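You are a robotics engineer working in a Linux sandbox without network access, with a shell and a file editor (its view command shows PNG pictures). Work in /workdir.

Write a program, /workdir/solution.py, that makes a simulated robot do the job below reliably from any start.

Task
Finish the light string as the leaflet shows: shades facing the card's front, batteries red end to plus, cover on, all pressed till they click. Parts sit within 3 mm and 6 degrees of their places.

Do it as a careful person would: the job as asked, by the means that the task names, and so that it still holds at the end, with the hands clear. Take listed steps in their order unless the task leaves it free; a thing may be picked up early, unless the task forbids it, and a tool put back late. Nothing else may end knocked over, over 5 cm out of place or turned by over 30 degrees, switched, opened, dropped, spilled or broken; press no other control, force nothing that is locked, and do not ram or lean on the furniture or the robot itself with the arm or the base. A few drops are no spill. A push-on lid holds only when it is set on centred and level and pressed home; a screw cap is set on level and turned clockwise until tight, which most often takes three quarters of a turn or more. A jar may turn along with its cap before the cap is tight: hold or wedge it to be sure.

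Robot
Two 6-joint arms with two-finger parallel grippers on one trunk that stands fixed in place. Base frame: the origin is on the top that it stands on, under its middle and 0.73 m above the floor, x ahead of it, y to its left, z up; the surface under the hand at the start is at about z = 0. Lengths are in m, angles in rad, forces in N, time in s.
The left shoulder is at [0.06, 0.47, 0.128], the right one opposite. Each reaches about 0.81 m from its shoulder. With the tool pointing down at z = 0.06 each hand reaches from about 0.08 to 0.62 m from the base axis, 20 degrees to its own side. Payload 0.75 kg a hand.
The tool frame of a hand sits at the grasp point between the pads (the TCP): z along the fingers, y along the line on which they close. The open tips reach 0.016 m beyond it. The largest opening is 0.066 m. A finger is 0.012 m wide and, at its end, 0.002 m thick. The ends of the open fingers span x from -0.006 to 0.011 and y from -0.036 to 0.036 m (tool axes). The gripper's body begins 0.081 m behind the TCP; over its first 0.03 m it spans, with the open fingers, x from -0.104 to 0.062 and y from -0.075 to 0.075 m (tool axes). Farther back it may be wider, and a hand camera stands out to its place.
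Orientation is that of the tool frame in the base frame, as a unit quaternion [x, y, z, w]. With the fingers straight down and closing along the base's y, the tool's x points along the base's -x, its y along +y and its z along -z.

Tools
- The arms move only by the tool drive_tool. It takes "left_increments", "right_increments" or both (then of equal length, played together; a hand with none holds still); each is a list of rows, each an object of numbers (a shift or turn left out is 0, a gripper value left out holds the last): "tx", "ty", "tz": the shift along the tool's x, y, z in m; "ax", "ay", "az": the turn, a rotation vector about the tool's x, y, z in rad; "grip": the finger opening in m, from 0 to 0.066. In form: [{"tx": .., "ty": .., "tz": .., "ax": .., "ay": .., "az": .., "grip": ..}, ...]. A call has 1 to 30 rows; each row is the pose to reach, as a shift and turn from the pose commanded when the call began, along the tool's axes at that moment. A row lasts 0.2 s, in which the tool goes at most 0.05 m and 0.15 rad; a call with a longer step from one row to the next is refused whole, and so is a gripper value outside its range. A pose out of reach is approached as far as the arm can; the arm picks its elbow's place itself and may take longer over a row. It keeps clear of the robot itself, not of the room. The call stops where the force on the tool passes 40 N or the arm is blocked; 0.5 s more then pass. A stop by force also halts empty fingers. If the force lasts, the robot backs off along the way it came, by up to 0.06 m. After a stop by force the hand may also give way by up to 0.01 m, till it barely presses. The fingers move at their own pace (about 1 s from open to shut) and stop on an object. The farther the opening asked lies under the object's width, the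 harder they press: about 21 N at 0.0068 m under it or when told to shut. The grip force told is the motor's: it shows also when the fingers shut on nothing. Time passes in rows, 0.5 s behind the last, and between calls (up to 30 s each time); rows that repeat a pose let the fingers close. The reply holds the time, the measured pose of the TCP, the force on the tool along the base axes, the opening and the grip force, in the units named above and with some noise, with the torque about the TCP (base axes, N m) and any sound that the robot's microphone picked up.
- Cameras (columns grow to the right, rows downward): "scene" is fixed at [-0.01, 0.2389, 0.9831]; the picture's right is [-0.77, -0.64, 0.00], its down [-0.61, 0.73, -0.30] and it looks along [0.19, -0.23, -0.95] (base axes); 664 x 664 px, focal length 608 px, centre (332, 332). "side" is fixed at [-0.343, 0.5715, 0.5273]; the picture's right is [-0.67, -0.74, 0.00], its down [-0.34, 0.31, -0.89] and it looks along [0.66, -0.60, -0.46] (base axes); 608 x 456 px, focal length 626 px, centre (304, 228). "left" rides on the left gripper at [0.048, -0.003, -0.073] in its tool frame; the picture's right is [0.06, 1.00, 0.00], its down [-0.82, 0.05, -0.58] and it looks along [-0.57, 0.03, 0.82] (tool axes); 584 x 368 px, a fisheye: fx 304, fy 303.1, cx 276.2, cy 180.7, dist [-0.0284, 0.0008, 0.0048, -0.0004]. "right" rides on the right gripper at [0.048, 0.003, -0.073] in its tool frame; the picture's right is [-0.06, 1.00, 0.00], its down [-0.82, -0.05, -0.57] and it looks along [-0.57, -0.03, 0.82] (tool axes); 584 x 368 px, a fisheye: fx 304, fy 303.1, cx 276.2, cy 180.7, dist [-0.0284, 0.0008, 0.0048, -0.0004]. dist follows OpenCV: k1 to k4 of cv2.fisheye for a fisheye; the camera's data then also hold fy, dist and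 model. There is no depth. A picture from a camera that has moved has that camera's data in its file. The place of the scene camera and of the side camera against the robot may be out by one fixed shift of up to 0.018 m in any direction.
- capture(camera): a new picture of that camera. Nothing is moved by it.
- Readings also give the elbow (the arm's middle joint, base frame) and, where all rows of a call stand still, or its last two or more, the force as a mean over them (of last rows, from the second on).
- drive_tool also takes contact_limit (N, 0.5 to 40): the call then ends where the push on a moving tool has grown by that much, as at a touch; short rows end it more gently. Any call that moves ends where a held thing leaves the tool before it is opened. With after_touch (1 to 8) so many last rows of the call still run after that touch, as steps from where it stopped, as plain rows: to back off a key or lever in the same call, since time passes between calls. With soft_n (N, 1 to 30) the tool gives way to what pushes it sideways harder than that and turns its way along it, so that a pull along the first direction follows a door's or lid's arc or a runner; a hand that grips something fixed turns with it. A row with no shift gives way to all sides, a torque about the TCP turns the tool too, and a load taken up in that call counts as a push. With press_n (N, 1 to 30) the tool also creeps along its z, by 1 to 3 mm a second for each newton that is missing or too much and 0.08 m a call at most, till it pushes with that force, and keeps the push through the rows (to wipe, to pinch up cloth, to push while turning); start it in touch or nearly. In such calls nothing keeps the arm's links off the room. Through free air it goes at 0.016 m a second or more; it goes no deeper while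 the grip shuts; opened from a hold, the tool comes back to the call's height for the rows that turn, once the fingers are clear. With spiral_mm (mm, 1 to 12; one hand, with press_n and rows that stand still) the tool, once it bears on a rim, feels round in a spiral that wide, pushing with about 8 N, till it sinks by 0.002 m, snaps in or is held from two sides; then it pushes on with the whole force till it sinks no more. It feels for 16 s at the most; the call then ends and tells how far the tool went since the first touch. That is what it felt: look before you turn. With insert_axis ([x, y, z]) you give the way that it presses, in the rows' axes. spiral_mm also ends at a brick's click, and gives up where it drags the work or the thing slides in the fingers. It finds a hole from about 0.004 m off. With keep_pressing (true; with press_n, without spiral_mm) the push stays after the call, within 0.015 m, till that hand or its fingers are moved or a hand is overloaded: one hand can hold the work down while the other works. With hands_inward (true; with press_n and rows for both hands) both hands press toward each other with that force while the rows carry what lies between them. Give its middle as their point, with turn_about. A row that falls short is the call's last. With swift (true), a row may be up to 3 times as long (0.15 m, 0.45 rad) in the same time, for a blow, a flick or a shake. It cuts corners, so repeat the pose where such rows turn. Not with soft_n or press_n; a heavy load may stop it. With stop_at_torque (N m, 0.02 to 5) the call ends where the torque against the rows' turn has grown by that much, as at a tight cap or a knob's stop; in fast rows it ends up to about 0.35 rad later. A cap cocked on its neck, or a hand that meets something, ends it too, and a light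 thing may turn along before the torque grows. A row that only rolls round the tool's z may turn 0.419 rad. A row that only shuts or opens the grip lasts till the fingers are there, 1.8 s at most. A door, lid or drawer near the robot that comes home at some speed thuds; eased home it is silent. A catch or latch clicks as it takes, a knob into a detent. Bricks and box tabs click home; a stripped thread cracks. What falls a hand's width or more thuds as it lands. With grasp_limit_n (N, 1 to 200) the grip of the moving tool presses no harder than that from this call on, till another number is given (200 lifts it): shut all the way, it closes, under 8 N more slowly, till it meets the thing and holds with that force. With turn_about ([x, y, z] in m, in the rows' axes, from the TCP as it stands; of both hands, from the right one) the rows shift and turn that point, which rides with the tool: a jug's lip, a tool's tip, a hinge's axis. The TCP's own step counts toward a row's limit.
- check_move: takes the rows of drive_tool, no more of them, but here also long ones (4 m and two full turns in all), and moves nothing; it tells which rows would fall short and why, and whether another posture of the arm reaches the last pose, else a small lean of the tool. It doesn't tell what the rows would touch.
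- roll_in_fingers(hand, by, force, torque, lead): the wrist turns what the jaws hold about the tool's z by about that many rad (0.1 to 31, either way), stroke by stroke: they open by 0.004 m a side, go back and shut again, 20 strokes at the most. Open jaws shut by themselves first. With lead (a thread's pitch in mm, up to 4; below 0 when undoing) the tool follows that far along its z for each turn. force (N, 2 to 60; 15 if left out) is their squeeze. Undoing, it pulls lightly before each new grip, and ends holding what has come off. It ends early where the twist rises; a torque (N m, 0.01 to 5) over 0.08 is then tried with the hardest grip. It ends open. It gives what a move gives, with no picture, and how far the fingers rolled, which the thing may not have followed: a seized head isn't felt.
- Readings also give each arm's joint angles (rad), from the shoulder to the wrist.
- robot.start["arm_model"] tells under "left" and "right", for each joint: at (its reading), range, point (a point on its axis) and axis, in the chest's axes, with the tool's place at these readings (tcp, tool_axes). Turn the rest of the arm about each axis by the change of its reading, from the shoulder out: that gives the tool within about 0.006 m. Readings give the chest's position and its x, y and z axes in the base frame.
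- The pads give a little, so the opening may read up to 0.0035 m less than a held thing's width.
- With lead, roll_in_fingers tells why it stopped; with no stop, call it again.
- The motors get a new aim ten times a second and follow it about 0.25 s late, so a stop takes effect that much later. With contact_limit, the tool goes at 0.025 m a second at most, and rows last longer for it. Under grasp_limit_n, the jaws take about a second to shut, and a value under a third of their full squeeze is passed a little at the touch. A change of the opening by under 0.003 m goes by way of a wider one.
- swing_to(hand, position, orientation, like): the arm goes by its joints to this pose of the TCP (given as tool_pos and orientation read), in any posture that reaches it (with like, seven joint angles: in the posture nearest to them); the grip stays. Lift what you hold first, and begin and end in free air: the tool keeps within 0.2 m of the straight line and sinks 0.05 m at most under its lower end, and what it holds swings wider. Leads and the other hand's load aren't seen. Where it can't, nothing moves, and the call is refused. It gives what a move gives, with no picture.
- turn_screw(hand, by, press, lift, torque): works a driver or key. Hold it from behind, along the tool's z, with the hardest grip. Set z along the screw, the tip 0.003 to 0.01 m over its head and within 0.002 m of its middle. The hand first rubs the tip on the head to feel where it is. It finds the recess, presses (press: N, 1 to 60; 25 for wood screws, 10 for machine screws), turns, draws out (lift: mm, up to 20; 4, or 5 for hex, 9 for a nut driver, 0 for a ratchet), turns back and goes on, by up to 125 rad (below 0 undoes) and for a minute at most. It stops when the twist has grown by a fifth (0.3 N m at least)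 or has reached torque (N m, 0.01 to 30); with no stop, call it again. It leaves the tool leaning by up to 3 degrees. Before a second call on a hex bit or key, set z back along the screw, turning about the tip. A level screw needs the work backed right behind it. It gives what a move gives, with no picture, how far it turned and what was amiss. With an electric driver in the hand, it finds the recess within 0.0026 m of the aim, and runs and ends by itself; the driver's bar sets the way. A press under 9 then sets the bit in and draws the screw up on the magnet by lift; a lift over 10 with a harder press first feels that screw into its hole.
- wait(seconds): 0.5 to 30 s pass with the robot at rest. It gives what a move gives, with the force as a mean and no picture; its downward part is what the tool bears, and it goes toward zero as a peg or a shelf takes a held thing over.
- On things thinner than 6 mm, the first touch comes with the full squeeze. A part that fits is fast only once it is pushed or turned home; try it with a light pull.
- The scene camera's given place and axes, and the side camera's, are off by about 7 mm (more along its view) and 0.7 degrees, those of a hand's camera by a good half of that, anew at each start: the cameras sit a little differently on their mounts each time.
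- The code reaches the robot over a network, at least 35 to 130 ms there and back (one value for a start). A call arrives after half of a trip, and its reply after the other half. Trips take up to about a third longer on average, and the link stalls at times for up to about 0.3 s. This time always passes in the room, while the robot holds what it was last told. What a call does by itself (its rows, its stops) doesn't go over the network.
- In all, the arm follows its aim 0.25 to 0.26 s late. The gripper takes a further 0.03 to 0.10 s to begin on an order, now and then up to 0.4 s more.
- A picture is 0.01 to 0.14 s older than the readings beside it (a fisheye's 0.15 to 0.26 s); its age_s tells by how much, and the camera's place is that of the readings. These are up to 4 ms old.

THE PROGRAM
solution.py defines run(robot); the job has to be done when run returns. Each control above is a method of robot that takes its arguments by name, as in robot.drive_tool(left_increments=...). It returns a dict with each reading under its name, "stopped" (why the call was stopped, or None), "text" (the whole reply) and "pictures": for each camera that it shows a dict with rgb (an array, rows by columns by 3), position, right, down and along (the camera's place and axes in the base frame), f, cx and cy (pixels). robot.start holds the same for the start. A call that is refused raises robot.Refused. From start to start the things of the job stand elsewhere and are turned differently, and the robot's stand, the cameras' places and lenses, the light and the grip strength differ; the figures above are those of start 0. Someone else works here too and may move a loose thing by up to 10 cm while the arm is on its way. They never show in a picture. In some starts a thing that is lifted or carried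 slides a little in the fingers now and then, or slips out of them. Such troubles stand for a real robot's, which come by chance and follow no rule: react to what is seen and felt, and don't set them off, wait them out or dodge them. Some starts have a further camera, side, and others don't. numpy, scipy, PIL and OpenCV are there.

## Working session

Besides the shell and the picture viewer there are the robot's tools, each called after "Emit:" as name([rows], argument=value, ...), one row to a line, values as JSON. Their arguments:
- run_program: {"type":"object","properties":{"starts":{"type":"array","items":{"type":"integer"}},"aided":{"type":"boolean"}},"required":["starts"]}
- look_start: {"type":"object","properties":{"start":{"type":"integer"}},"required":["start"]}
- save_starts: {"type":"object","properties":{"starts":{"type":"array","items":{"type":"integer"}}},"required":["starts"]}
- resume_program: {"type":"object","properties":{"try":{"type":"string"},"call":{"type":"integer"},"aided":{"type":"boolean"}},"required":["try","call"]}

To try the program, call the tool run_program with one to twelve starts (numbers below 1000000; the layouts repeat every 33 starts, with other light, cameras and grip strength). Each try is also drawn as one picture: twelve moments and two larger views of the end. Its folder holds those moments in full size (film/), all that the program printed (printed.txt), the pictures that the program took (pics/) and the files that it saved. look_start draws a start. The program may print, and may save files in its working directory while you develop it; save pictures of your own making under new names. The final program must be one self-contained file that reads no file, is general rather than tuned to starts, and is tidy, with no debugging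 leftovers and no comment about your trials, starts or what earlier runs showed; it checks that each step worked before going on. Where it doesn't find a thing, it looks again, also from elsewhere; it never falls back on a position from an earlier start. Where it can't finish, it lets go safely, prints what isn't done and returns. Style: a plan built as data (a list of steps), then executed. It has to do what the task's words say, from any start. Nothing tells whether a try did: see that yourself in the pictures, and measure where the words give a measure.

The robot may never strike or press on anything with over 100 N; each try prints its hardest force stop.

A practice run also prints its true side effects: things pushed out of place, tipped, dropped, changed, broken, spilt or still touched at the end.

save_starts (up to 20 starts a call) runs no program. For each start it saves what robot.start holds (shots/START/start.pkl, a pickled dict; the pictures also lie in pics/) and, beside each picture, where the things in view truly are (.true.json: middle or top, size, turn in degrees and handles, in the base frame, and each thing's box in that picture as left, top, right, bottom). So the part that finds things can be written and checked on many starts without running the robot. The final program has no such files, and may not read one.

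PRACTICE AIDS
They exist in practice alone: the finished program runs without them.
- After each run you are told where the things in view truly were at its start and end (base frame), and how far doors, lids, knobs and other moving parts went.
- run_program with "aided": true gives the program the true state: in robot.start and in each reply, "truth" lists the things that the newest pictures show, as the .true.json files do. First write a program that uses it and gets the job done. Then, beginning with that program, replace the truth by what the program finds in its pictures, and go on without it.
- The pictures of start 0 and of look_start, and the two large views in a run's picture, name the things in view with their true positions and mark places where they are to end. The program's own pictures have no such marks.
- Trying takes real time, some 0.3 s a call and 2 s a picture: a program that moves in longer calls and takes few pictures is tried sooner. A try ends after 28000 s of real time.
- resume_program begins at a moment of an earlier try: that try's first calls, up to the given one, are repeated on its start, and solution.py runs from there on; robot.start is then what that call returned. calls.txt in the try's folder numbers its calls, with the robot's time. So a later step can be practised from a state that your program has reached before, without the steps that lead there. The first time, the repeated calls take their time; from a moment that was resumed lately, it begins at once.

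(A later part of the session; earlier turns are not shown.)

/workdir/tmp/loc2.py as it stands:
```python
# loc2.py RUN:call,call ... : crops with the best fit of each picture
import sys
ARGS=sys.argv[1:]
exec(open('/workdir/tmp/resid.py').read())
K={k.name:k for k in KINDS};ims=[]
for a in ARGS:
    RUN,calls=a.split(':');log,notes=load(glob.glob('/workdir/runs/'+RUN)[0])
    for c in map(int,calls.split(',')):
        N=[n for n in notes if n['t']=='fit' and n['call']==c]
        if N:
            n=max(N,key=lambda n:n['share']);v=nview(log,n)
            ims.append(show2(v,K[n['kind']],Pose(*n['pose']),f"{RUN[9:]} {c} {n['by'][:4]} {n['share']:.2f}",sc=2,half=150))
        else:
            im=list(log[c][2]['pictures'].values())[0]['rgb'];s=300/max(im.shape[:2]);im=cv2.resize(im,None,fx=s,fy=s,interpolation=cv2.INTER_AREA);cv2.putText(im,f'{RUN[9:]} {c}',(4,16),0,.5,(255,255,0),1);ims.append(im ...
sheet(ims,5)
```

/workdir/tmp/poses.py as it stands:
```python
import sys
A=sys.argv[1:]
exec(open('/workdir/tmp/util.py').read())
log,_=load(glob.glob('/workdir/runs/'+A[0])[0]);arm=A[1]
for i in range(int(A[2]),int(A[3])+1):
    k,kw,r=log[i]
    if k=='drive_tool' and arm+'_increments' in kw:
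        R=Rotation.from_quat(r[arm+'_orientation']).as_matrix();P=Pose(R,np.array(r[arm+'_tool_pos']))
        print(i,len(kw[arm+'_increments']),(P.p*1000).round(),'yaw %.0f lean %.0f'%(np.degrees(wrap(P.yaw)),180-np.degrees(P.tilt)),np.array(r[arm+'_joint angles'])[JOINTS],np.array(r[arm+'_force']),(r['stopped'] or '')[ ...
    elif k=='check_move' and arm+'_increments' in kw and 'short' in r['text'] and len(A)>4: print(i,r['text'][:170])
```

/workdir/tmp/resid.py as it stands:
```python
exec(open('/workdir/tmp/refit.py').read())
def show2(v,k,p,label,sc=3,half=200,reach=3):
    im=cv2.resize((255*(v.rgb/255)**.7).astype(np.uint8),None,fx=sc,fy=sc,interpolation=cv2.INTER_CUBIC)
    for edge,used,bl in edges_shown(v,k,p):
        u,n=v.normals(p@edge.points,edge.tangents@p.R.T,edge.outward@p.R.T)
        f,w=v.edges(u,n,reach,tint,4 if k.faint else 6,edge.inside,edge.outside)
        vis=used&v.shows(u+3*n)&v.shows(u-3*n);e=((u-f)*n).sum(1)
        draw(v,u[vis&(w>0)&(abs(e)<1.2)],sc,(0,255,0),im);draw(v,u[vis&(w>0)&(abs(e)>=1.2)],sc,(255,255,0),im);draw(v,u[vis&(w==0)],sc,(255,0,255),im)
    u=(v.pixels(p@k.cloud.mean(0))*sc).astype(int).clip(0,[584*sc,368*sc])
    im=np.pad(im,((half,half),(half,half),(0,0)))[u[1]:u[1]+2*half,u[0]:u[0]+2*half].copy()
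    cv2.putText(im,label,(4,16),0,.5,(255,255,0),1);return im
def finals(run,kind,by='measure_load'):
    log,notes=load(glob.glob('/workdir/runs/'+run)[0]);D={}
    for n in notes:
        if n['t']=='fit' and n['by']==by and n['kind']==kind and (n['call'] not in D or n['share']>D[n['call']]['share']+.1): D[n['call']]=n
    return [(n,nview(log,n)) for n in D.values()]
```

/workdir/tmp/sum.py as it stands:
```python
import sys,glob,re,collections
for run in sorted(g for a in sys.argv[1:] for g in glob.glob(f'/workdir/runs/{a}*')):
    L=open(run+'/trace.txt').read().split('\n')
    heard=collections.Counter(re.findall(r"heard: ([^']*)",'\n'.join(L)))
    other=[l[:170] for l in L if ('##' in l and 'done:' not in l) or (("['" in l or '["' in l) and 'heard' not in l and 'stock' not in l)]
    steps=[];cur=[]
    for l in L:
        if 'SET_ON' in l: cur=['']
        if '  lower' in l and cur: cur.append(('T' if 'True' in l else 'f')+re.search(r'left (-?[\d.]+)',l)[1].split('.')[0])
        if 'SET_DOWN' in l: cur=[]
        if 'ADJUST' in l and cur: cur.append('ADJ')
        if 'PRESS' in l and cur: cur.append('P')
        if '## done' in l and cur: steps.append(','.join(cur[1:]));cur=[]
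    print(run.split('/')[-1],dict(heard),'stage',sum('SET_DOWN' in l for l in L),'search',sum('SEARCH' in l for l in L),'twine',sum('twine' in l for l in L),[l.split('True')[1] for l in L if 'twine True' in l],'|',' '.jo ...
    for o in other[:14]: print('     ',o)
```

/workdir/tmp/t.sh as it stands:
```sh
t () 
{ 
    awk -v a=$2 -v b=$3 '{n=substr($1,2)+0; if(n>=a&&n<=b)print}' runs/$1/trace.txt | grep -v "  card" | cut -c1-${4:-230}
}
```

Emit:
run_program(starts=[2000,20,35,39,52,22222,0,14,16,31,505,59], aided=true)

```text
start 2000: the program ran to its end; ended at 1049 s after 835 calls; force stops 0; side effects: none; picture: runs/026_start2000/film.png
truly, at the start (base frame, m): pumpkin shade middle [0.06, 0.234, 0.02], turned -87.0 degrees; ghost shade middle [0.057, -0.176, 0.022], turned -105.0 degrees; cauldron shade middle [0.141, 0.334, 0.017], turned -117.0 degrees; pumpkin shade middle [0.321, -0.348, 0.02], turned -151.0 degrees; ghost shade middle [0.241, 0.406, 0.022], turned -64.0 degrees; cauldron shade middle [0.261, 0.304, 0.017], turned -88.0 degrees; battery middle [0.237, -0.237, 0.011], turned -90.0 degrees; battery middle [0.277, -0.237, 0.011], turned -90.0 degrees; battery cover middle [0.155, -0.336, 0.011], turned -83.0 degrees; ball of twine middle [0.217, 0.496, 0.036], turned -121.0 degrees; leaflet middle [0.473, 0.151, 0.133], turned -85.0 degrees
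truly, at the end (base frame, m): pumpkin shade middle [0.248, 0.063, 0.036], turned -90.0 degrees; ghost shade middle [0.204, 0.017, 0.038], turned -90.0 degrees; cauldron shade middle [0.204, 0.109, 0.033], turned -84.0 degrees; pumpkin shade middle [0.204, 0.201, 0.036], turned -89.0 degrees; ghost shade middle [0.248, 0.155, 0.038], turned -90.0 degrees; cauldron shade middle [0.248, -0.029, 0.033], turned -86.0 degrees; battery middle [0.241, -0.097, 0.021], turned -91.0 degrees; battery middle [0.211, -0.097, 0.022], turned -91.0 degrees; battery cover middle [0.226, -0.097, 0.034], turned -90.0 degrees; ball of twine middle [0.217, 0.496, 0.036], turned -121.0 degrees; leaflet middle [0.473, 0.151, 0.133], turned -85.0 degrees
[171] fit a pumpkin on bulb 4: FORCED drop at [255.  57.  74.]
[241] fit a ghost on bulb 2: FORCED drop at [255. 308. 101.]
[625] fit the front battery: FORCED drop at [ 216. -108.   57.]
[762] fit the cover: FORCED drop at [ 325. -338.   82.]
calls 836 pics 97 cpu 113

start 20: the program ran to its end; ended at 970 s after 673 calls; force stops 0; side effects: none; picture: runs/026_start20/film.png
truly, at the start (base frame, m): pumpkin shade middle [0.06, 0.234, 0.02], turned -87.0 degrees; ghost shade middle [0.057, -0.176, 0.022], turned -105.0 degrees; cauldron shade middle [0.141, 0.334, 0.017], turned -117.0 degrees; pumpkin shade middle [0.321, -0.348, 0.02], turned -151.0 degrees; ghost shade middle [0.241, 0.406, 0.022], turned -64.0 degrees; cauldron shade middle [0.261, 0.304, 0.017], turned -88.0 degrees; battery middle [0.237, -0.237, 0.011], turned -90.0 degrees; battery middle [0.277, -0.237, 0.011], turned -90.0 degrees; battery cover middle [0.155, -0.336, 0.011], turned -83.0 degrees; leaflet middle [0.473,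 0.151, 0.133], turned -85.0 degrees; light string card middle [0.225, 0.04, 0.024], turned -90.0 degrees; ball of twine middle [0.217, 0.496, 0.036], turned -121.0 degrees
truly, at the end (base frame, m): pumpkin shade middle [0.204, 0.199, 0.036], turned -90.0 degrees; ghost shade middle [0.204, 0.015, 0.038], turned -90.0 degrees; cauldron shade middle [0.141, 0.334, 0.017], turned -117.0 degrees; pumpkin shade middle [0.248, 0.061, 0.036], turned -90.0 degrees; ghost shade middle [0.248, 0.153, 0.038], turned -91.0 degrees; cauldron shade middle [0.086, 0.168, 0.017], turned -40.0 degrees; battery middle [0.237, -0.237, 0.011], turned -90.0 degrees; battery middle [0.277, -0.237, 0.011], turned -90.0 degrees; battery cover middle [0.155, -0.336, 0.011], turned -83.0 degrees; ball of twine middle [0.217, 0.496, 0.036], turned -121.0 degrees; leaflet middle [0.473, 0.151, 0.133], turned -85.0 degrees
[53] fit a pumpkin on bulb 1: FORCED drop at [220. 212.  75.]
[189] fit a ghost on bulb 2: FORCED drop at [278. 258. 101.]
[420] fit a ghost on bulb 5: FORCED drop at [219.  27.  69.]
[424] make the hands free: the right hand was stopped: stopped in row 3 (right hand): the held thing left the tool; the commanded pose is now the measured one
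[557] fit a ghost on bulb 5: the ghost does not sit right
[562] fit a ghost on bulb 5: the ghost cannot be gripped where it is
[669] fit a ghost on bulb 5: the ghost does not sit right
[673] NOT DONE: fit a ghost on bulb 5
[673] NOT DONE: fit a cauldron on bulb 3
[673] NOT DONE: fit a cauldron on bulb 6
[673] NOT DONE: fit the rear battery
[673] NOT DONE: fit the front battery
[673] NOT DONE: fit the cover
calls 674 pics 73 cpu 169

start 35: the program ran to its end; ended at 1176 s after 924 calls; force stops 3, the hardest at 46 N; side effects: none; picture: runs/026_start35/film.png
truly, at the start (base frame, m): pumpkin shade middle [0.109, 0.184, 0.02], turned -67.0 degrees; ghost shade middle [0.177, -0.17, 0.022], turned -92.0 degrees; cauldron shade middle [0.144, 0.299, 0.017], turned -124.0 degrees; pumpkin shade middle [0.385, -0.305, 0.02], turned -139.0 degrees; ghost shade middle [0.347, 0.28, 0.022], turned -68.0 degrees; cauldron shade middle [0.409, 0.266, 0.017], turned -99.0 degrees; battery middle [0.287, -0.287, 0.011], turned -90.0 degrees; battery middle [0.326, -0.283, 0.011], turned -90.0 degrees; battery cover middle [0.17, -0.382, 0.011], turned -90.0 degrees; light string card middle [0.275, -0.01, 0.024], turned -90.0 degrees; ball of twine middle [0.297, 0.408, 0.036], turned -95.0 degrees; leaflet middle [0.607, -0.002, 0.133], turned -89.0 degrees
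truly, at the end (base frame, m): pumpkin shade middle [0.253, 0.15, 0.036], turned -89.0 degrees; ghost shade middle [0.253, -0.034, 0.038], turned -89.0 degrees; cauldron shade middle [0.253, 0.058, 0.033], turned -124.0 degrees; pumpkin shade middle [0.297, 0.013, 0.036], turned -89.0 degrees; ghost shade middle [0.297, 0.105, 0.038], turned -90.0 degrees; cauldron shade middle [0.297, -0.079, 0.033], turned -104.0 degrees; battery middle [0.291, -0.148, 0.021], turned -90.0 degrees; battery middle [0.261, -0.148, 0.022], turned -89.0 degrees; battery cover middle [0.275, -0.148, 0.034], turned -90.0 degrees; ball of twine middle [0.297, 0.408, 0.036], turned -95.0 degrees
[54] fit a pumpkin on bulb 1: FORCED drop at [234. 154.  68.]
[67] make the hands free: the left hand was stopped: stopped in row 3 (left hand): the force on the tool passed its limit at 41 N (the readings are from after the stop); the commanded pose is now the measured one
[180] fit a pumpkin on bulb 4: FORCED drop at [281.  17.  85.]
[331] fit a ghost on bulb 5: FORCED drop at [235. -29.  73.]
[340] make the hands free: the right hand was stopped: stopped in row 4 (right hand): the force on the tool passed its limit at 46 N (the readings are from after the stop); the commanded pose is now the measured one
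[349] make the hands free: the right hand was stopped: stopped in row 4 (right hand): the force on the tool passed its limit at 44 N (the readings are from after the stop); the commanded pose is now the measured one
[501] fit a cauldron on bulb 6: FORCED drop at [319. 195.  99.]
[705] fit the front battery: FORCED drop at [ 272. -229.   91.]
[826] fit the cover: FORCED drop at [ 156. -370.   82.]
calls 925 pics 89 cpu 167

start 39: the program ran to its end; ended at 3857 s after 2510 calls; force stops 0; side effects: none; picture: runs/026_start39/film.png
truly, at the start (base frame, m): pumpkin shade middle [0.083, 0.264, 0.02], turned -118.0 degrees; ghost shade middle [0.144, -0.247, 0.022], turned -105.0 degrees; cauldron shade middle [0.15, 0.317, 0.017], turned -91.0 degrees; pumpkin shade middle [0.389, -0.387, 0.02], turned -117.0 degrees; ghost shade middle [0.229, 0.338, 0.022], turned -44.0 degrees; cauldron shade middle [0.285, 0.255, 0.017], turned -92.0 degrees; battery middle [0.237, -0.287, 0.011], turned -90.0 degrees; battery middle [0.277, -0.289, 0.011], turned -90.0 degrees; battery cover middle [0.045, -0.289, 0.011], turned -51.0 degrees; light string card middle [0.225, -0.01, 0.024], turned -90.0 degrees; leaflet middle [0.464, 0.069, 0.133], turned -87.0 degrees; ball of twine middle [0.225, 0.421, 0.036], turned -91.0 degrees
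truly, at the end (base frame, m): pumpkin shade middle [0.202, 0.15, 0.036], turned -89.0 degrees; ghost shade middle [0.246, 0.104, 0.038], turned -89.0 degrees; cauldron shade middle [0.15, 0.317, 0.017], turned -91.0 degrees; pumpkin shade middle [0.247, 0.012, 0.036], turned -90.0 degrees; ghost shade middle [-0.053, 0.129, 0.016], turned -129.0 degrees; cauldron shade middle [0.285, 0.255, 0.017], turned -92.0 degrees; battery middle [0.237, -0.287, 0.011], turned -90.0 degrees; battery middle [0.277, -0.289, 0.011], turned -90.0 degrees; battery cover middle [0.045, -0.289, 0.011], turned -51.0 degrees; ball of twine middle [0.225, 0.421, 0.036], turned -91.0 degrees; leaflet middle [0.464, 0.069, 0.133], turned -87.0 degrees
[166] fit a ghost on bulb 2: FORCED drop at [234. 267.  98.]
[304] fit a ghost on bulb 2: the ghost could not be taken up
[446] fit a ghost on bulb 2: the ghost could not be taken up
[978] fit a ghost on bulb 5: the ghost cannot be gripped where it is
[1022] fit a ghost on bulb 5: the ghost cannot be gripped where it is
[1738] fit a ghost on bulb 5: the ghost cannot be gripped where it is
[2506] fit a ghost on bulb 5: the ghost cannot be gripped where it is
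[2510] NOT DONE: fit a ghost on bulb 5
[2510] NOT DONE: fit a cauldron on bulb 3
[2510] NOT DONE: fit a cauldron on bulb 6
[2510] NOT DONE: fit the rear battery
[2510] NOT DONE: fit the front battery
[2510] NOT DONE: fit the cover
calls 2511 pics 624 cpu 909

start 52: the program ran to its end; ended at 1016 s after 792 calls; force stops 0; side effects: none; picture: runs/026_start52/film.png
truly, at the start (base frame, m): pumpkin shade middle [0.084, 0.206, 0.02], turned -105.0 degrees; ghost shade middle [0.102, -0.169, 0.022], turned -90.0 degrees; cauldron shade middle [0.144, 0.356, 0.017], turned -81.0 degrees; pumpkin shade middle [0.346, -0.357, 0.02], turned -127.0 degrees; ghost shade middle [0.224, 0.404, 0.022], turned -67.0 degrees; cauldron shade middle [0.339, 0.275, 0.017], turned -78.0 degrees; battery middle [0.237, -0.237, 0.011], turned -90.0 degrees; battery middle [0.277, -0.237, 0.011], turned -90.0 degrees; battery cover middle [0.094, -0.342, 0.011], turned -27.0 degrees; leaflet middle [0.49, 0.036, 0.133], turned -86.0 degrees; light string card middle [0.225, 0.04, 0.024], turned -90.0 degrees; ball of twine middle [0.232, 0.534, 0.036], turned -88.0 degrees
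truly, at the end (base frame, m): pumpkin shade middle [0.202, 0.2, 0.036], turned -90.0 degrees; ghost shade middle [0.203, 0.016, 0.038], turned -90.0 degrees; cauldron shade middle [0.202, 0.108, 0.033], turned -33.0 degrees; pumpkin shade middle [0.247, 0.062, 0.036], turned -90.0 degrees; ghost shade middle [0.246, 0.154, 0.038], turned -90.0 degrees; cauldron shade middle [0.247, -0.03, 0.033], turned -93.0 degrees; battery middle [0.24, -0.098, 0.021], turned -90.0 degrees; battery middle [0.21, -0.098, 0.021], turned -91.0 degrees; battery cover middle [0.225, -0.098, 0.034], turned 90.0 degrees; ball of twine middle [0.232, 0.534, 0.036], turned -88.0 degrees
[93] fit a pumpkin on bulb 4: FORCED drop at [ 357. -361.   97.]
[301] fit a cauldron on bulb 3: the left hand was stopped: out of reach
[341] fit a cauldron on bulb 3: FORCED drop at [222. 111.  66.]
[395] fit a cauldron on bulb 6: FORCED drop at [263. -27.  68.]
[545] fit the front battery: FORCED drop at [ 225. -101.   68.]
calls 793 pics 80 cpu 103

start 22222: the program ran to its end; ended at 1567 s after 909 calls; force stops 0; side effects: none; picture: runs/026_start22222/film.png
truly, at the start (base frame, m): pumpkin shade middle [0.126, 0.092, 0.02], turned -89.0 degrees; ghost shade middle [0.218, -0.327, 0.022], turned -140.0 degrees; cauldron shade middle [0.222, 0.233, 0.017], turned -63.0 degrees; pumpkin shade middle [0.289, -0.462, 0.02], turned -113.0 degrees; ghost shade middle [0.332, 0.227, 0.022], turned -36.0 degrees; cauldron shade middle [0.4, 0.184, 0.017], turned -102.0 degrees; battery middle [0.287, -0.337, 0.011], turned -90.0 degrees; battery middle [0.329, -0.342, 0.011], turned -89.0 degrees; battery cover middle [0.118, -0.345, 0.011], turned -176.0 degrees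; light string card middle [0.275, -0.06, 0.024], turned -90.0 degrees; leaflet middle [0.531, -0.199, 0.133], turned -91.0 degrees; ball of twine middle [0.23, 0.4, 0.036], turned -84.0 degrees
truly, at the end (base frame, m): pumpkin shade middle [0.252, 0.1, 0.036], turned -89.0 degrees; ghost shade middle [0.253, -0.084, 0.038], turned -90.0 degrees; cauldron shade middle [0.252, 0.008, 0.033], turned -52.0 degrees; pumpkin shade middle [0.296, -0.038, 0.036], turned -90.0 degrees; ghost shade middle [0.296, 0.054, 0.038], turned -90.0 degrees; cauldron shade middle [0.03, -0.07, 0.017], turned 3.0 degrees; battery middle [0.287, -0.337, 0.011], turned -90.0 degrees; battery middle [0.329, -0.342, 0.011], turned -89.0 degrees; battery cover middle [0.118, -0.345, 0.011], turned -176.0 degrees; ball of twine middle [0.23, 0.4, 0.036], turned -84.0 degrees; leaflet middle [0.531, -0.199, 0.133], turned -91.0 degrees; light string card middle [0.274, -0.06, 0.024], turned -90.0 degrees
[96] fit a pumpkin on bulb 4: FORCED drop at [ 313. -264.   99.]
[319] fit a ghost on bulb 5: FORCED drop at [ 223. -326.   82.]
[525] fit a cauldron on bulb 3: FORCED drop at [262.  12.  73.]
[593] fit a cauldron on bulb 6: FORCED drop at [197.  37.  95.]
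[700] fit a cauldron on bulb 6: the cauldron could not be taken up
[802] fit a cauldron on bulb 6: the cauldron could not be taken up
[904] fit a cauldron on bulb 6: the cauldron could not be taken up
[909] NOT DONE: fit a cauldron on bulb 6
[909] NOT DONE: fit the rear battery
[909] NOT DONE: fit the front battery
[909] NOT DONE: fit the cover
calls 910 pics 126 cpu 300

start 0: the program ran to its end; ended at 1292 s after 858 calls; force stops 0; side effects: none; picture: runs/026_start0/film.png
truly, at the start (base frame, m): pumpkin shade middle [0.231, 0.269, 0.02], turned 175.0 degrees; ghost shade middle [0.17, -0.234, 0.022], turned -85.0 degrees; cauldron shade middle [0.157, 0.301, 0.017], turned -120.0 degrees; pumpkin shade middle [0.412, -0.254, 0.02], turned -137.0 degrees; ghost shade middle [0.374, 0.323, 0.022], turned 52.0 degrees; cauldron shade middle [0.312, 0.223, 0.017], turned -76.0 degrees; battery middle [0.287, -0.287, 0.011], turned -90.0 degrees; battery middle [0.327, -0.287, 0.011], turned -90.0 degrees; battery cover middle [0.151, -0.359, 0.011], turned -103.0 degrees; light string card middle [0.275, -0.01, 0.024], turned -90.0 degrees; leaflet middle [0.528, 0.077, 0.133], turned -86.0 degrees; ball of twine middle [0.274, 0.428, 0.036], turned -111.0 degrees
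truly, at the end (base frame, m): pumpkin shade middle [0.253, 0.15, 0.036], turned -89.0 degrees; ghost shade middle [0.253, -0.034, 0.038], turned -89.0 degrees; cauldron shade middle [0.253, 0.058, 0.033], turned -130.0 degrees; pumpkin shade middle [0.297, 0.012, 0.036], turned -90.0 degrees; ghost shade middle [0.297, 0.104, 0.038], turned -90.0 degrees; cauldron shade middle [0.297, -0.08, 0.033], turned -14.0 degrees; battery middle [0.29, -0.148, 0.022], turned -90.0 degrees; battery middle [0.26, -0.148, 0.022], turned -90.0 degrees; battery cover middle [0.275, -0.148, 0.034], turned 90.0 degrees; ball of twine middle [0.274, 0.428, 0.036], turned -111.0 degrees; leaflet middle [0.528, 0.077, 0.133], turned -86.0 degrees
[41] fit a pumpkin on bulb 1: FORCED drop at [284. 177.  96.]
[148] fit a pumpkin on bulb 4: FORCED drop at [311.  22.  74.]
[299] fit a ghost on bulb 5: FORCED drop at [266. -25.  74.]
[362] fit a cauldron on bulb 3: FORCED drop at [228. 189.  96.]
[624] fit the front battery: the right hand was stopped: stopped in row 1 (right hand): the held thing left the tool; the commanded pose is now the measured one
[663] fit the front battery: FORCED drop at [ 270. -143.   51.]
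[726] fit the cover: FORCED drop at [ 115. -196.  100.]
calls 859 pics 98 cpu 260

start 14: the program ran to its end; ended at 1379 s after 1004 calls; force stops 0; side effects: none; picture: runs/026_start14/film.png
truly, at the start (base frame, m): pumpkin shade middle [0.104, 0.152, 0.02], turned -50.0 degrees; ghost shade middle [0.192, -0.246, 0.022], turned -148.0 degrees; cauldron shade middle [0.204, 0.349, 0.017], turned -104.0 degrees; pumpkin shade middle [0.371, -0.403, 0.02], turned 23.0 degrees; ghost shade middle [0.365, 0.25, 0.022], turned 172.0 degrees; cauldron shade middle [0.23, 0.256, 0.017], turned -106.0 degrees; battery middle [0.287, -0.287, 0.011], turned -90.0 degrees; battery middle [0.327, -0.287, 0.011], turned -90.0 degrees; battery cover middle [0.233, -0.408, 0.011], turned -59.0 degrees; light string card middle [0.275, -0.01, 0.024], turned -90.0 degrees; leaflet middle [0.539, -0.102, 0.133], turned -84.0 degrees; ball of twine middle [0.207, 0.444, 0.036], turned -95.0 degrees
truly, at the end (base frame, m): pumpkin shade middle [0.253, 0.15, 0.036], turned -91.0 degrees; ghost shade middle [0.253, -0.034, 0.038], turned -90.0 degrees; cauldron shade middle [0.253, 0.058, 0.033], turned -104.0 degrees; pumpkin shade middle [0.297, 0.011, 0.036], turned -90.0 degrees; ghost shade middle [0.297, 0.103, 0.038], turned -90.0 degrees; cauldron shade middle [0.296, -0.081, 0.033], turned 77.0 degrees; battery middle [0.29, -0.149, 0.022], turned -90.0 degrees; battery middle [0.26, -0.148, 0.021], turned -90.0 degrees; battery cover middle [0.274, -0.149, 0.034], turned -90.0 degrees; ball of twine middle [0.207, 0.444, 0.036], turned -95.0 degrees; leaflet middle [0.539, -0.102, 0.133], turned -84.0 degrees
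[90] fit a pumpkin on bulb 1: FORCED drop at [268. 156.  68.]
[261] fit a ghost on bulb 2: FORCED drop at [343. 133. 101.]
[484] fit a cauldron on bulb 6: FORCED drop at [144.   2.  75.]
[587] fit a cauldron on bulb 6: the cauldron could not be taken up
calls 1005 pics 114 cpu 239

start 16: the program ran to its end; ended at 1304 s after 1020 calls; force stops 1, the hardest at 42 N; side effects: none; picture: runs/026_start16/film.png
truly, at the start (base frame, m): pumpkin shade middle [0.115, 0.281, 0.02], turned -105.0 degrees; ghost shade middle [0.174, -0.202, 0.022], turned -79.0 degrees; cauldron shade middle [0.223, 0.364, 0.017], turned -98.0 degrees; pumpkin shade middle [0.419, -0.332, 0.02], turned -111.0 degrees; ghost shade middle [0.306, 0.354, 0.022], turned -98.0 degrees; cauldron shade middle [0.213, 0.288, 0.017], turned 76.0 degrees; battery middle [0.287, -0.237, 0.011], turned -90.0 degrees; battery middle [0.327, -0.237, 0.011], turned -90.0 degrees; battery cover middle [0.17, -0.353, 0.011], turned -51.0 degrees; light string card middle [0.275, 0.04, 0.024], turned -90.0 degrees; ball of twine middle [0.257, 0.488, 0.036], turned -81.0 degrees; leaflet middle [0.603, 0.024, 0.133], turned -86.0 degrees
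truly, at the end (base frame, m): pumpkin shade middle [0.254, 0.186, 0.036], turned -89.0 degrees; ghost shade middle [0.258, 0.002, 0.041], turned -88.0 degrees; cauldron shade middle [0.256, 0.094, 0.034], turned -96.0 degrees; pumpkin shade middle [0.301, 0.049, 0.038], turned -88.0 degrees; ghost shade middle [0.299, 0.141, 0.04], turned -88.0 degrees; cauldron shade middle [0.303, -0.043, 0.037], turned 83.0 degrees; battery middle [0.297, -0.111, 0.026], turned -88.0 degrees; battery middle [0.122, -0.166, 0.007], turned -89.0 degrees; battery cover middle [0.17, -0.353, 0.011], turned -51.0 degrees; ball of twine middle [0.257, 0.488, 0.036], turned -81.0 degrees
[42] fit a pumpkin on bulb 1: FORCED drop at [205. 242.  97.]
[419] fit a cauldron on bulb 6: FORCED drop at [308. -22.  67.]
[551] fit the front battery: FORCED drop at [266. -94.  82.]
[606] fit the front battery: the right hand was stopped: stopped in row 3 (right hand): the force on the tool passed its limit at 42 N (the readings are from after the stop); the commanded pose is now the measured one
[813] fit the front battery: the battery does not go onto its place
[1000] fit the front battery: the battery does not go onto its place
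[1020] NOT DONE: fit the front battery
[1020] NOT DONE: fit the cover
calls 1021 pics 91 cpu 94

start 31: the program ran to its end; ended at 640 s after 354 calls; force stops 0; side effects: none; picture: runs/026_start31/film.png
truly, at the start (base frame, m): pumpkin shade middle [0.067, 0.222, 0.02], turned -47.0 degrees; ghost shade middle [0.092, -0.122, 0.022], turned 38.0 degrees; cauldron shade middle [0.072, 0.309, 0.017], turned -156.0 degrees; pumpkin shade middle [0.147, -0.363, 0.02], turned -106.0 degrees; ghost shade middle [0.205, 0.339, 0.022], turned -76.0 degrees; cauldron shade middle [0.344, 0.29, 0.017], turned -66.0 degrees; battery middle [0.237, -0.237, 0.011], turned -90.0 degrees; battery middle [0.28, -0.241, 0.011], turned -90.0 degrees; battery cover middle [0.098, -0.213, 0.011], turned -96.0 degrees; ball of twine middle [0.237, 0.476, 0.036], turned -71.0 degrees; leaflet middle [0.511, 0.114, 0.133], turned -96.0 degrees
truly, at the end (base frame, m): pumpkin shade middle [0.203, 0.201, 0.036], turned -89.0 degrees; ghost shade middle [-0.014, -0.074, 0.016], turned 131.0 degrees; cauldron shade middle [0.072, 0.309, 0.017], turned -156.0 degrees; pumpkin shade middle [0.247, 0.063, 0.036], turned -90.0 degrees; ghost shade middle [0.247, 0.155, 0.038], turned -90.0 degrees; cauldron shade middle [0.344, 0.29, 0.017], turned -66.0 degrees; battery middle [0.237, -0.237, 0.011], turned -90.0 degrees; battery middle [0.28, -0.241, 0.011], turned -90.0 degrees; battery cover middle [0.098, -0.213, 0.011], turned -96.0 degrees; ball of twine middle [0.237, 0.476, 0.036], turned -71.0 degrees; leaflet middle [0.511, 0.114, 0.133], turned -96.0 degrees; light string card middle [0.225, 0.041, 0.024], turned -90.0 degrees
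[40] fit a pumpkin on bulb 1: FORCED drop at [212. 235.  99.]
[209] fit a ghost on bulb 2: FORCED drop at [257. 187. 102.]
[307] fit a ghost on bulb 5: FORCED drop at [142. -40. 104.]
[324] fit a ghost on bulb 5: the ghost cannot be gripped where it is
[338] fit a ghost on bulb 5: the ghost cannot be gripped where it is
[352] fit a ghost on bulb 5: the ghost cannot be gripped where it is
[354] NOT DONE: fit a ghost on bulb 5
[354] NOT DONE: fit a cauldron on bulb 3
[354] NOT DONE: fit a cauldron on bulb 6
[354] NOT DONE: fit the rear battery
[354] NOT DONE: fit the front battery
[354] NOT DONE: fit the cover
calls 355 pics 48 cpu 153

start 505: the program ran to its end; ended at 1746 s after 1131 calls; force stops 0; side effects: string cauldron1 on the floor; picture: runs/026_start505/film.png
truly, at the start (base frame, m): pumpkin shade middle [0.105, 0.201, 0.02], turned -35.0 degrees; ghost shade middle [0.217, -0.259, 0.022], turned -27.0 degrees; cauldron shade middle [0.177, 0.223, 0.017], turned -117.0 degrees; pumpkin shade middle [0.234, -0.399, 0.02], turned -102.0 degrees; ghost shade middle [0.325, 0.233, 0.022], turned -48.0 degrees; cauldron shade middle [0.414, 0.19, 0.017], turned -61.0 degrees; battery middle [0.287, -0.287, 0.011], turned -90.0 degrees; battery middle [0.327, -0.287, 0.011], turned -90.0 degrees; battery cover middle [0.133, -0.266, 0.011], turned -60.0 degrees; light string card middle [0.275, -0.01, 0.024], turned -90.0 degrees; leaflet middle [0.478, -0.091, 0.133], turned -99.0 degrees; ball of twine middle [0.233, 0.445, 0.036], turned -99.0 degrees
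truly, at the end (base frame, m): pumpkin shade middle [0.252, 0.15, 0.036], turned -90.0 degrees; ghost shade middle [0.252, -0.034, 0.038], turned -89.0 degrees; cauldron shade middle [0.034, 0.509, -0.711], turned -167.0 degrees; pumpkin shade middle [0.296, 0.012, 0.036], turned -90.0 degrees; ghost shade middle [0.296, 0.104, 0.038], turned -91.0 degrees; cauldron shade middle [0.252, 0.058, 0.033], turned -146.0 degrees; battery middle [0.287, -0.287, 0.011], turned -90.0 degrees; battery middle [0.327, -0.287, 0.011], turned -90.0 degrees; battery cover middle [0.133, -0.266, 0.011], turned -60.0 degrees; ball of twine middle [0.233, 0.445, 0.036], turned -99.0 degrees; leaflet middle [0.478, -0.091, 0.133], turned -99.0 degrees
[81] fit a pumpkin on bulb 1: FORCED drop at [191. 175.  98.]
[183] fit a pumpkin on bulb 4: FORCED drop at [ 236. -334.   97.]
[286] fit a ghost on bulb 2: FORCED drop at [290. 106.  75.]
[339] fit a ghost on bulb 5: FORCED drop at [246. -30.  82.]
[498] fit a cauldron on bulb 3: FORCED drop at [205. 176.  93.]
[816] fit a cauldron on bulb 6: no loose cauldron is to be seen
[892] fit a cauldron on bulb 6: no loose cauldron is to be seen
[968] fit a cauldron on bulb 6: no loose cauldron is to be seen
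[1127] fit a cauldron on bulb 6: no loose cauldron is to be seen
[1131] NOT DONE: fit a cauldron on bulb 6
[1131] NOT DONE: fit the rear battery
[1131] NOT DONE: fit the front battery
[1131] NOT DONE: fit the cover
calls 1132 pics 236 cpu 407

start 59: the program ran to its end; ended at 1472 s after 1076 calls; force stops 0; side effects: none; picture: runs/026_start59/film.png
truly, at the start (base frame, m): pumpkin shade middle [0.174, 0.155, 0.02], turned -91.0 degrees; ghost shade middle [0.108, -0.19, 0.022], turned -89.0 degrees; cauldron shade middle [0.165, 0.315, 0.017], turned -63.0 degrees; pumpkin shade middle [0.383, -0.244, 0.02], turned -137.0 degrees; ghost shade middle [0.392, 0.263, 0.022], turned 88.0 degrees; cauldron shade middle [0.182, 0.23, 0.017], turned -104.0 degrees; battery middle [0.287, -0.287, 0.011], turned -90.0 degrees; battery middle [0.327, -0.287, 0.011], turned -90.0 degrees; battery cover middle [0.195, -0.402, 0.011], turned -76.0 degrees; light string card middle [0.275, -0.01, 0.024], turned -90.0 degrees; leaflet middle [0.581, 0.127, 0.133], turned -102.0 degrees; ball of twine middle [0.225, 0.445, 0.036], turned -81.0 degrees
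truly, at the end (base frame, m): pumpkin shade middle [0.253, 0.151, 0.036], turned -90.0 degrees; ghost shade middle [0.253, -0.033, 0.038], turned -90.0 degrees; cauldron shade middle [0.253, 0.059, 0.033], turned -25.0 degrees; pumpkin shade middle [0.297, 0.012, 0.036], turned -90.0 degrees; ghost shade middle [0.297, 0.104, 0.038], turned -89.0 degrees; cauldron shade middle [0.297, -0.08, 0.033], turned -100.0 degrees; battery middle [0.289, -0.148, 0.021], turned -91.0 degrees; battery middle [0.26, -0.148, 0.021], turned -90.0 degrees; battery cover middle [0.274, -0.148, 0.034], turned -90.0 degrees; ball of twine middle [0.225, 0.445, 0.036], turned -81.0 degrees; leaflet middle [0.581, 0.127, 0.133], turned -102.0 degrees
[100] fit a pumpkin on bulb 1: FORCED drop at [252. 131.  98.]
[350] fit a ghost on bulb 2: FORCED drop at [377. 227.  99.]
[450] fit a ghost on bulb 5: FORCED drop at [ 103. -204.   66.]
[553] fit a cauldron on bulb 3: FORCED drop at [225. 158.  96.]
[682] fit a cauldron on bulb 6: FORCED drop at [124. -20.  59.]
[771] fit the rear battery: FORCED drop at [ 318. -307.   75.]
[1020] fit the cover: FORCED drop at [ 271. -370.  124.]
calls 1077 pics 125 cpu 233
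```

```bash
cd /workdir
python3 tmp/sum.py 026 | grep "^026" | cut -c1-250; . tmp/t.sh; t 026_start35 48 70 260; t 026_start35 325 352 260
```

```text
026_start0 {'snap': 9} stage 2 search 10 twine 1 [' [281.6 438.2   0. ]'] | T0 ADJ,T2 T1  T-0 T0 f2,P,T-0 P,T-1 f7,f6,f6,f6,T-0
026_start14 {'snap': 9} stage 5 search 3 twine 9 [' [224. 456.   0.]'] | T0 T-0 T1 T0 T0 T0 f3,P,T-0 f2,P,T-0 T0
026_start16 {'snap': 7} stage 4 search 3 twine 1 [' [265.8 494.4   0. ]'] | T-0 T-0 T0 T1 T-0 ADJ,T1 f3,P,T0
026_start20 {'snap': 5, 'pop': 1} stage 3 search 4 twine 1 [' [228.5 507.4   0. ]'] | ADJ,T3 T-0 T1
026_start2000 {'snap': 9} stage 3 search 5 twine 1 [' [214.1 489.7   0. ]'] | T0 ADJ,T1 T0 T0 T-0 T0 f2,P,T0 f5,P,T0 f5,T-0
026_start22222 {'snap': 5} stage 5 search 4 twine 1 [' [235.6 398.5   0. ]'] | T0 T-0 T1 T0 f12,ADJ,T2
026_start31 {'snap': 3} stage 1 search 6 twine 1 [' [240.  513.4   0. ]'] | ADJ,T3 T0 T1
026_start35 {'snap': 9} stage 8 search 4 twine 1 [' [274.2 412.4   0. ]'] | T0 ADJ,T2 T1 T1 T-0 T0 f4,P,T-0 f6,P,T0 T0
026_start39 {'snap': 3} stage 2 search 62 twine 1 [' [216.6 411.4   0. ]'] | T-0 T1 T-2
026_start505 {'snap': 5, 'thud, thud': 1} stage 0 search 26 twine 10 [' [228. 446.   0.]'] | T0 T0  T-2 T-0
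026_start52 {'snap': 9} stage 1 search 4 twine 1 [' [244.9 536.7   0. ]'] | T0 T-0 T1 T0  ADJ,T2 f3,P,T-0 f11,f7,P,T-1 f5,T-0
026_start59 {'snap': 9, 'thud': 1} stage 4 search 7 twine 15 [' [222. 430.   0.]'] | T0 T0 T1 T0 T0 T0 f3,P,T0 f3,P,T0 T0
[54] ## fit a pumpkin on bulb 1: FORCED drop at [234. 154.  68.]
[54] RECOVER
[55] WITHDRAW left
[57] SET_DOWN left left
[67]     ['stopped in row 3 (left hand): the force on the tool passed its limit at 41 N (the readings are from after the stop); the commanded pose is now the measured one']
[67] ## make the hands free: the left hand was stopped: stopped in row 3 (left hand): the force on the tool passed its limit at 41 N (the readings are from after the stop); the commanded pose is now the measured one
[67] RECOVER
[68] WITHDRAW left
[70] SET_DOWN left left
[331] ## fit a ghost on bulb 5: FORCED drop at [235. -29.  73.]
[331] RECOVER
[333] WITHDRAW right
[335] SET_DOWN right right
[339]    face shown 0.00 turn 92.6 yaw -92.1
[339]    load ghost n 14 share 0.57 moved [10.7 25.5 -0.1  3.9  0.5  3.2] at [ 7.   0.3 29.7]
[340]     ['stopped in row 4 (right hand): the force on the tool passed its limit at 46 N (the readings are from after the stop); the commanded pose is now the measured one']
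[340] ## make the hands free: the right hand was stopped: stopped in row 4 (right hand): the force on the tool passed its limit at 46 N (the readings are from after the stop); the commanded pose is now the measured one
[340] RECOVER
[342] WITHDRAW right
[344] SET_DOWN right right
[348]    face shown 0.00 turn -91.8 yaw 92.3
[348]    load ghost n 14 share 0.51 moved [32.5 -3.2  0.   0.3 -0.1  0.8] at [ 7.3  0.2 30.5]
[349]     ['stopped in row 4 (right hand): the force on the tool passed its limit at 44 N (the readings are from after the stop); the commanded pose is now the measured one']
[349] ## make the hands free: the right hand was stopped: stopped in row 4 (right hand): the force on the tool passed its limit at 44 N (the readings are from after the stop); the commanded pose is now the measured one
[349] RECOVER
[351] WITHDRAW right
```

```bash
cd /workdir && . tmp/t.sh; t 026_start20 420 562 190 | grep -v "^\[[0-9]*\] stock" | head -70
```

```text
[420] ## fit a ghost on bulb 5: FORCED drop at [219.  27.  69.]
[420] RECOVER
[422] WITHDRAW right
[424]     ['heard: snap', 'stopped in row 3 (right hand): the held thing left the tool; the commanded pose is now the measured one']
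[424] ## make the hands free: the right hand was stopped: stopped in row 3 (right hand): the held thing left the tool; the commanded pose is now the measured one
[424] RECOVER
[426] SEARCH ghost
[429] STUDY left ghost [214.5  29.4   0. ] yaw 0.0
[432]    locate True ghost share 0.96 moved [ 1.1 -0.2 -1.9 15.2] at [214.3  27.5  15.2] yaw 0.1 TILT 8
[432]    face shown 0.76 turn -9.8 yaw -9.6
[436]    locate True ghost share 0.82 moved [ 0.7  3.8 -2.2  3.2] at [218.1  25.3  18.4] yaw -9.7
[440]    fit inspect ghost share 0.88 moved [-3.4 30.6  5.8 -2.2 -0.1  1.5] at [214.3  27.3  17.5]
[440]    face shown 0.81 turn -10.1 yaw -9.6
[440] INSPECT [   0.     0.  -170.5   -2.2   -0.1    1.5]
[440] ADJUST left ghost [214.3  27.3  17.5] yaw -9.6 [216.6  27.4  16. ] yaw 0.1 
[455]   grip 0 -> 0.0319 tool [219.2  27.4  44.5] Fz 0.6
[456]    face shown 0.99 turn -0.7 yaw 5.5
[456]    load ghost n 1 share 0.94 moved [ 5.2 18.  11.6  0.3  0.1 -0. ] at [ 3.5  0.1 28. ]
[474]   lower False left -11.5 miss [-0.9  1.3 11.5] z [45.2 44.4 43.5 41.1 38.5 36.8 30.8 30.8 30.8] Fz [ 5.9  9.8 13.4 13.  12.5 18.2 18.6 21.4 21.2 21.4 22.6 21.7 21.7 21.4 21.4 22.8 24. 
[476]   grip 0.0479 -> 0.0481 tool [219.7  27.8  29.3] Fz -0.5
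[477]   let go [217.5  26.    1. ] yaw 0.1
[480]    fit inspect ghost share 0.94 moved [ -3.4  31.3 -16.3  -2.5  -0.2   1.3] at [214.1  27.2  17.3]
[480]    face shown 0.78 turn -5.0 yaw -5.8
[480] INSPECT [   0.     0.  -102.9   -2.5   -0.2    1.3]
[480] ADJUST left ghost [214.1  27.2  17.3] yaw -5.8 [216.6  27.4  16. ] yaw 0.1 
[496]   grip 0 -> 0.032 tool [219.8  27.3  44.6] Fz 0.0
[497]    face shown 1.04 turn -0.3 yaw 3.2
[497]    load ghost n 1 share 0.93 moved [13.6 24.9  4.7  1.1  0.1  0.4] at [ 4.3  0.1 28.4]
[515]   lower False left -11.2 miss [-1.3  1.1 11.2] z [45.2 43.2 41.1 39.2 37.9 36.3 30.9 30.9 30.9] Fz [ 7.8  9.1 11.4 13.5 16.1 17.8 19.7 22.4 22.6 21.1 21.6 21.8 21.9 22.4 22.3 22.  23.9
[517]   grip 0.048299999999999996 -> 0.0478 tool [221.4  26.3  29.6] Fz -0.4
[518]   let go [217.1  26.1   0.8] yaw 0.2
[521]    fit inspect ghost share 0.95 moved [-0.8 30.6 19.7 -2.6 -0.3  1.3] at [214.   27.   17.3]
[521]    face shown 0.80 turn -9.0 yaw -7.7
[521] INSPECT [   0.     0.  -136.7   -2.6   -0.3    1.3]
[521] ADJUST left ghost [214.   27.   17.3] yaw -7.7 [216.6  27.4  16. ] yaw 0.1 
[536]   grip 0 -> 0.0317 tool [219.9  26.5  46.7] Fz -1.4
[537]    face shown 1.00 turn -0.6 yaw 4.5
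[537]    load ghost n 1 share 0.94 moved [13.4 18.6 10.   0.3  0.1  0.5] at [ 3.5  0.1 28.5]
[554]   lower False left -12.2 miss [-2.3  0.2 12.2] z [46.8 45.7 44.5 42.5 40.9 37.6 36.4 30.8 30.8] Fz [ 8.  10.  10.9 14.1 15.5 16.6 18.5 20.5 21.  21.3 22.5 21.8 22.1 22.2 19.5 24.1]
[555]     ['heard: pop']
[556]   grip 0.0484 -> 0.0482 tool [221.9  25.3  29.8] Fz -0.2
[557]   let go [218.6  25.9   0.7] yaw 0.3
[557] ## fit a ghost on bulb 5: the ghost does not sit right
[557] RECOVER
[559] UNBLOCK ghost [218.6  25.9   0.7] yaw 0.3
[559] GIVE_UP ghost [218.6  25.9   0.7] yaw 0.3
[559] SEARCH ghost
[562] ## fit a ghost on bulb 5: the ghost cannot be gripped where it is
[562] RECOVER
```

```bash
cd /workdir && . tmp/t.sh; t 026_start16 548 640 230 | head -40; echo; t 026_start52 280 305 200; python3 tmp/poses.py 026_start52 left 293 303
```

```text
[551] ## fit the front battery: FORCED drop at [266. -94.  82.]
[551] RECOVER
[553] WITHDRAW right
[555] SEARCH battery
[558] stock [282.  46.] cov1.00@174,-348
[561] stock [240.   0.] cov1.00@174,-348 bat0.64@272,-88
[561] STUDY right battery [272. -88.   4.] yaw -7.5
[564]    locate True battery share 0.62 moved [111.3  -4.2   4.7   3.8] at [267.8 -83.3   7.8] yaw -1.1
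[567]    locate True battery share 0.83 moved [18.6 -3.6 -9.8 11.9] at [264.2 -93.1  19.7] yaw 0.1 TILT 11
[568] PICK battery [264.2 -93.1  19.7] yaw 0.1 TILT 11 right [264.2 -93.1  19.7] yaw 0.1 TILT 11 [0. 0. 0. 0.]
[572]    locate True battery share 0.84 moved [-36.5   1.5  -4.3  -4.5] at [265.7 -97.4  15.2] yaw -2.4 TILT 17
[586]   lower False left 1.1 miss [ 0.1  0.1 -1.1] z [43.7 41.9 40.6 38.4 36.  33.9 32.9 32.4 32.2] Fz [1.8 1.1 1.6 1.7 1.  1.7 1.  1.4 4.7 8.7]
[588]   grip 0 -> 0.0106 tool [261.7 -96.4  33.8] Fz -0.8
[589] SET_ON right [266.  -92.   14.5] yaw -0.3 
[592]    load battery n 1 share 0.95 moved [ -0.1 -87.5   0.9   3.9  -0.   -9.1] at [ 7.1 -0.   7.7]
[601]    load battery n 1 share 1.00 moved [  0.  -35.4  -0.4  -0.7  -0.    0.7] at [ 6.3 -0.1  8.3]
[606]     ['stopped in row 3 (right hand): the force on the tool passed its limit at 42 N (the readings are from after the stop); the commanded pose is now the measured one']
[606] ## fit the front battery: the right hand was stopped: stopped in row 3 (right hand): the force on the tool passed its limit at 42 N (the readings are from after the stop); the commanded pose is now the measured one
[606] RECOVER
[608] WITHDRAW right
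[610] SET_DOWN right right
[614]    load battery n 1 share 1.00 moved [-0.1 -1.4  1.  -0.3 -0.   0.5] at [ 6.  -0.1  8.8]
[618]   lower False left 5.7 miss [-1.  -0.2 -5.7] z [18.3 16.9 16.9] Fz [ 1.8  9.  17.9]
[620]   grip 0.0241 -> 0.0237 tool [ 121.4 -167.1   14.3] Fz -1.9
[621]   let go [ 121.1 -159.7    5.7] yaw -0.6
[622] PICK battery [ 121.1 -159.7    0. ] yaw -0.6 right [ 121.1 -159.7    0. ] yaw -0.6 [0.  0.  5.7 0. ]
[625]    locate True battery share 0.99 moved [-25.1  -1.7  -2.1  -4. ] at [ 119.5 -161.8   -4. ] yaw -2.1

[286]    locate True cauldron share 0.87 moved [ 0.   2.3  0.2 -1.5] at [159.1 358.9  -1.5] yaw 0.0
[299] PICK cauldron [159.1 358.9  -1.5] yaw 0.0 left [159.1 358.9  -1.5] yaw -45.0 [0. 0. 0. 0.]
[301]     ["left hand out of reach, approached as far as the arm can: row 5 (row 5: the arm would meet the robot's body; short by 0.005 m and 0.105 rad)"]
[301] ## fit a cauldron on bulb 3: the left hand was stopped: out of reach
[301] RECOVER
301 16 [116. 340.  99.] yaw 4 lean 2 [ 1.2  -0.66  2.58 -0.02  1.24  1.28] [-0.1 -3.1  0.8]  ["left hand out of reach, approached as far as the arm can: row 5 (row 5: the arm would meet the robot's body; short by 0.005 m and 0.105 rad)"]
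302 3 [116. 340.  99.] yaw 4 lean 2 [ 1.2  -0.66  2.58 -0.02  1.24  1.28] [ 0.1 -0.9  1.5]  []
```

```bash
cd /workdir && awk '{n=substr($1,2)+0; if(n>=560&&n<=700)print}' runs/026_start16/trace.txt | grep "card\|lower\|SET_ON" | cut -c1-200 | head -24; python3 tmp/poses.py 026_start16 right 586 608 | cut -c1-130; rm -f tmp/a.png; python3 tmp/loc2.py 026_start16:564,567,572,592,601
```

```text
[561]    card 216 [ 1.  -1.6  1.5 -1.1 -0.5  0.5]
[564]    card 225 [-0.6  3.   0.3  0.7  0.2 -0.3]
[567]    card 160 [-2.7  0.4 -1.7 -0.1 -0.  -0.6]
[572]    card 68 [ 0.6  0.5  1.  -0.3  0.8  0.5]
[586]   lower False left 1.1 miss [ 0.1  0.1 -1.1] z [43.7 41.9 40.6 38.4 36.  33.9 32.9 32.4 32.2] Fz [1.8 1.1 1.6 1.7 1.  1.7 1.  1.4 4.7 8.7]
[589] SET_ON right [266.  -92.   14.5] yaw -0.3 
[592]    card 46 [ 10.9   4.1 -14.4  -2.6   0.   -4.5]
[601]    card 44 [ 12.3   2.4 -10.2  -2.4   0.   -1.2]
[614]    card 12 [ 8.3  2.  -9.1 -1.5  0.  -1.4]
[618]   lower False left 5.7 miss [-1.  -0.2 -5.7] z [18.3 16.9 16.9] Fz [ 1.8  9.  17.9]
[625]    card 11 [ 7.3  2.3 -9.9 -1.9  0.  -1.5]
[645]   lower False left 1.2 miss [-0.4 -0.4 -1.2] z [29.4 27.4 25.1 24.  22.1 20.2 18.9] Fz [1.3 2.3 1.4 1.2 2.  2.9 8.8]
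[648] SET_ON right [266.  -92.   14.5] yaw -0.3 
[651]    card 44 [ 8.9  1.8 -9.6 -1.5  0.  -0.8]
[656]    card 45 [ 8.   1.6 -7.8 -1.5  0.  -1.2]
[667]   lower False left 16.0 miss [ -0.9  -0.7 -16. ] z [57.8 56.  54.4 53.8] Fz [1.5 0.9 2.6 5.9]
[677]    card 46 [ 6.6  0.7 -6.6 -0.6  0.  -0.5]
[688]   lower False left 15.7 miss [  0.2  -0.9 -15.7] z [55.4 54.3 53.8 53.5] Fz [2.4 4.3 6.4 9.2]
[695]    card 44 [ 5.6  0.6 -5.1 -0.6  0.  -0.4]
586 3 [ 256. -106.   32.] yaw -95 lean 10 [1.07 0.45 1.62 0.01 1.24 2.72] [-0.2 -1.4  8.7]  []
587 3 [ 256. -107.   33.] yaw -95 lean 10 [1.07 0.45 1.62 0.   1.25 2.72] [ 1.2  0.9 -1.7]  []
588 3 [ 252. -106.   33.] yaw -95 lean 10 [1.08 0.45 1.62 0.01 1.25 2.73] [-0.7  1.6 -0.8]  []
589 5 [ 260. -107.   87.] yaw -95 lean 10 [ 1.07  0.38  1.54 -0.01  1.4   2.73] [ 1.   0.9 -4.2]  []
591 5 [ 252. -132.   92.] yaw -91 lean 3 [1.03 0.18 1.81 0.06 1.15 2.6 ] [1.5 4.2 0.3]  []
593 4 [ 259. -108.   83.] yaw -92 lean 7 [1.03 0.22 1.78 0.1  1.05 2.58] [-2.8 -2.8 -0.4]  []
594 5 [ 259. -110.   51.] yaw -92 lean 7 [1.02 0.26 1.84 0.1  0.96 2.58] [-0.5 -0.6  6.6]  []
595 3 [ 259. -110.   51.] yaw -92 lean 7 [1.02 0.26 1.84 0.1  0.95 2.58] [-1.7 -4.4 10.4]  []
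596 3 [ 260. -108.   51.] yaw -93 lean 7 [1.03 0.26 1.84 0.1  0.94 2.58] [-0.4 -3.2 12.9]  []
597 3 [ 260. -108.   51.] yaw -93 lean 7 [1.03 0.26 1.84 0.1  0.94 2.58] [-2.3 -3.6 11.2]  []
598 3 [ 261. -108.   51.] yaw -92 lean 7 [1.02 0.26 1.84 0.1  0.94 2.58] [-0.5 -2.4  8.3]  []
599 3 [ 260. -108.   51.] yaw -93 lean 7 [1.02 0.26 1.84 0.1  0.94 2.58] [-0.5 -0.7  8.2]  []
600 3 [ 260. -108.   51.] yaw -93 lean 7 [1.02 0.26 1.84 0.1  0.94 2.58] [1.2 0.2 7.3]  []
602 3 [ 261. -109.   51.] yaw -92 lean 9 [1.02 0.25 1.86 0.13 0.91 2.56] [1.  2.8 6.6]  []
603 3 [ 261. -108.   51.] yaw -92 lean 9 [1.02 0.26 1.86 0.12 0.92 2.56] [-4.7 -4.6 18.7]  []
604 3 [ 261. -108.   51.] yaw -92 lean 9 [1.02 0.26 1.86 0.12 0.92 2.56] [-5.8 -5.7 22.7]  []
605 3 [ 261. -108.   50.] yaw -92 lean 9 [1.02 0.25 1.87 0.12 0.9  2.56] [-5.2 -3.1 31.1]  []
606 3 [ 261. -108.   51.] yaw -92 lean 9 [1.02 0.25 1.87 0.12 0.9  2.55] [-0.6 -2.5  4.9] stopped in row 3 (right hand): the force
608 3 [ 261. -108.   51.] yaw -92 lean 9 [1.02 0.25 1.87 0.12 0.9  2.55] [-1.9 -1.1  2.1]  []
```

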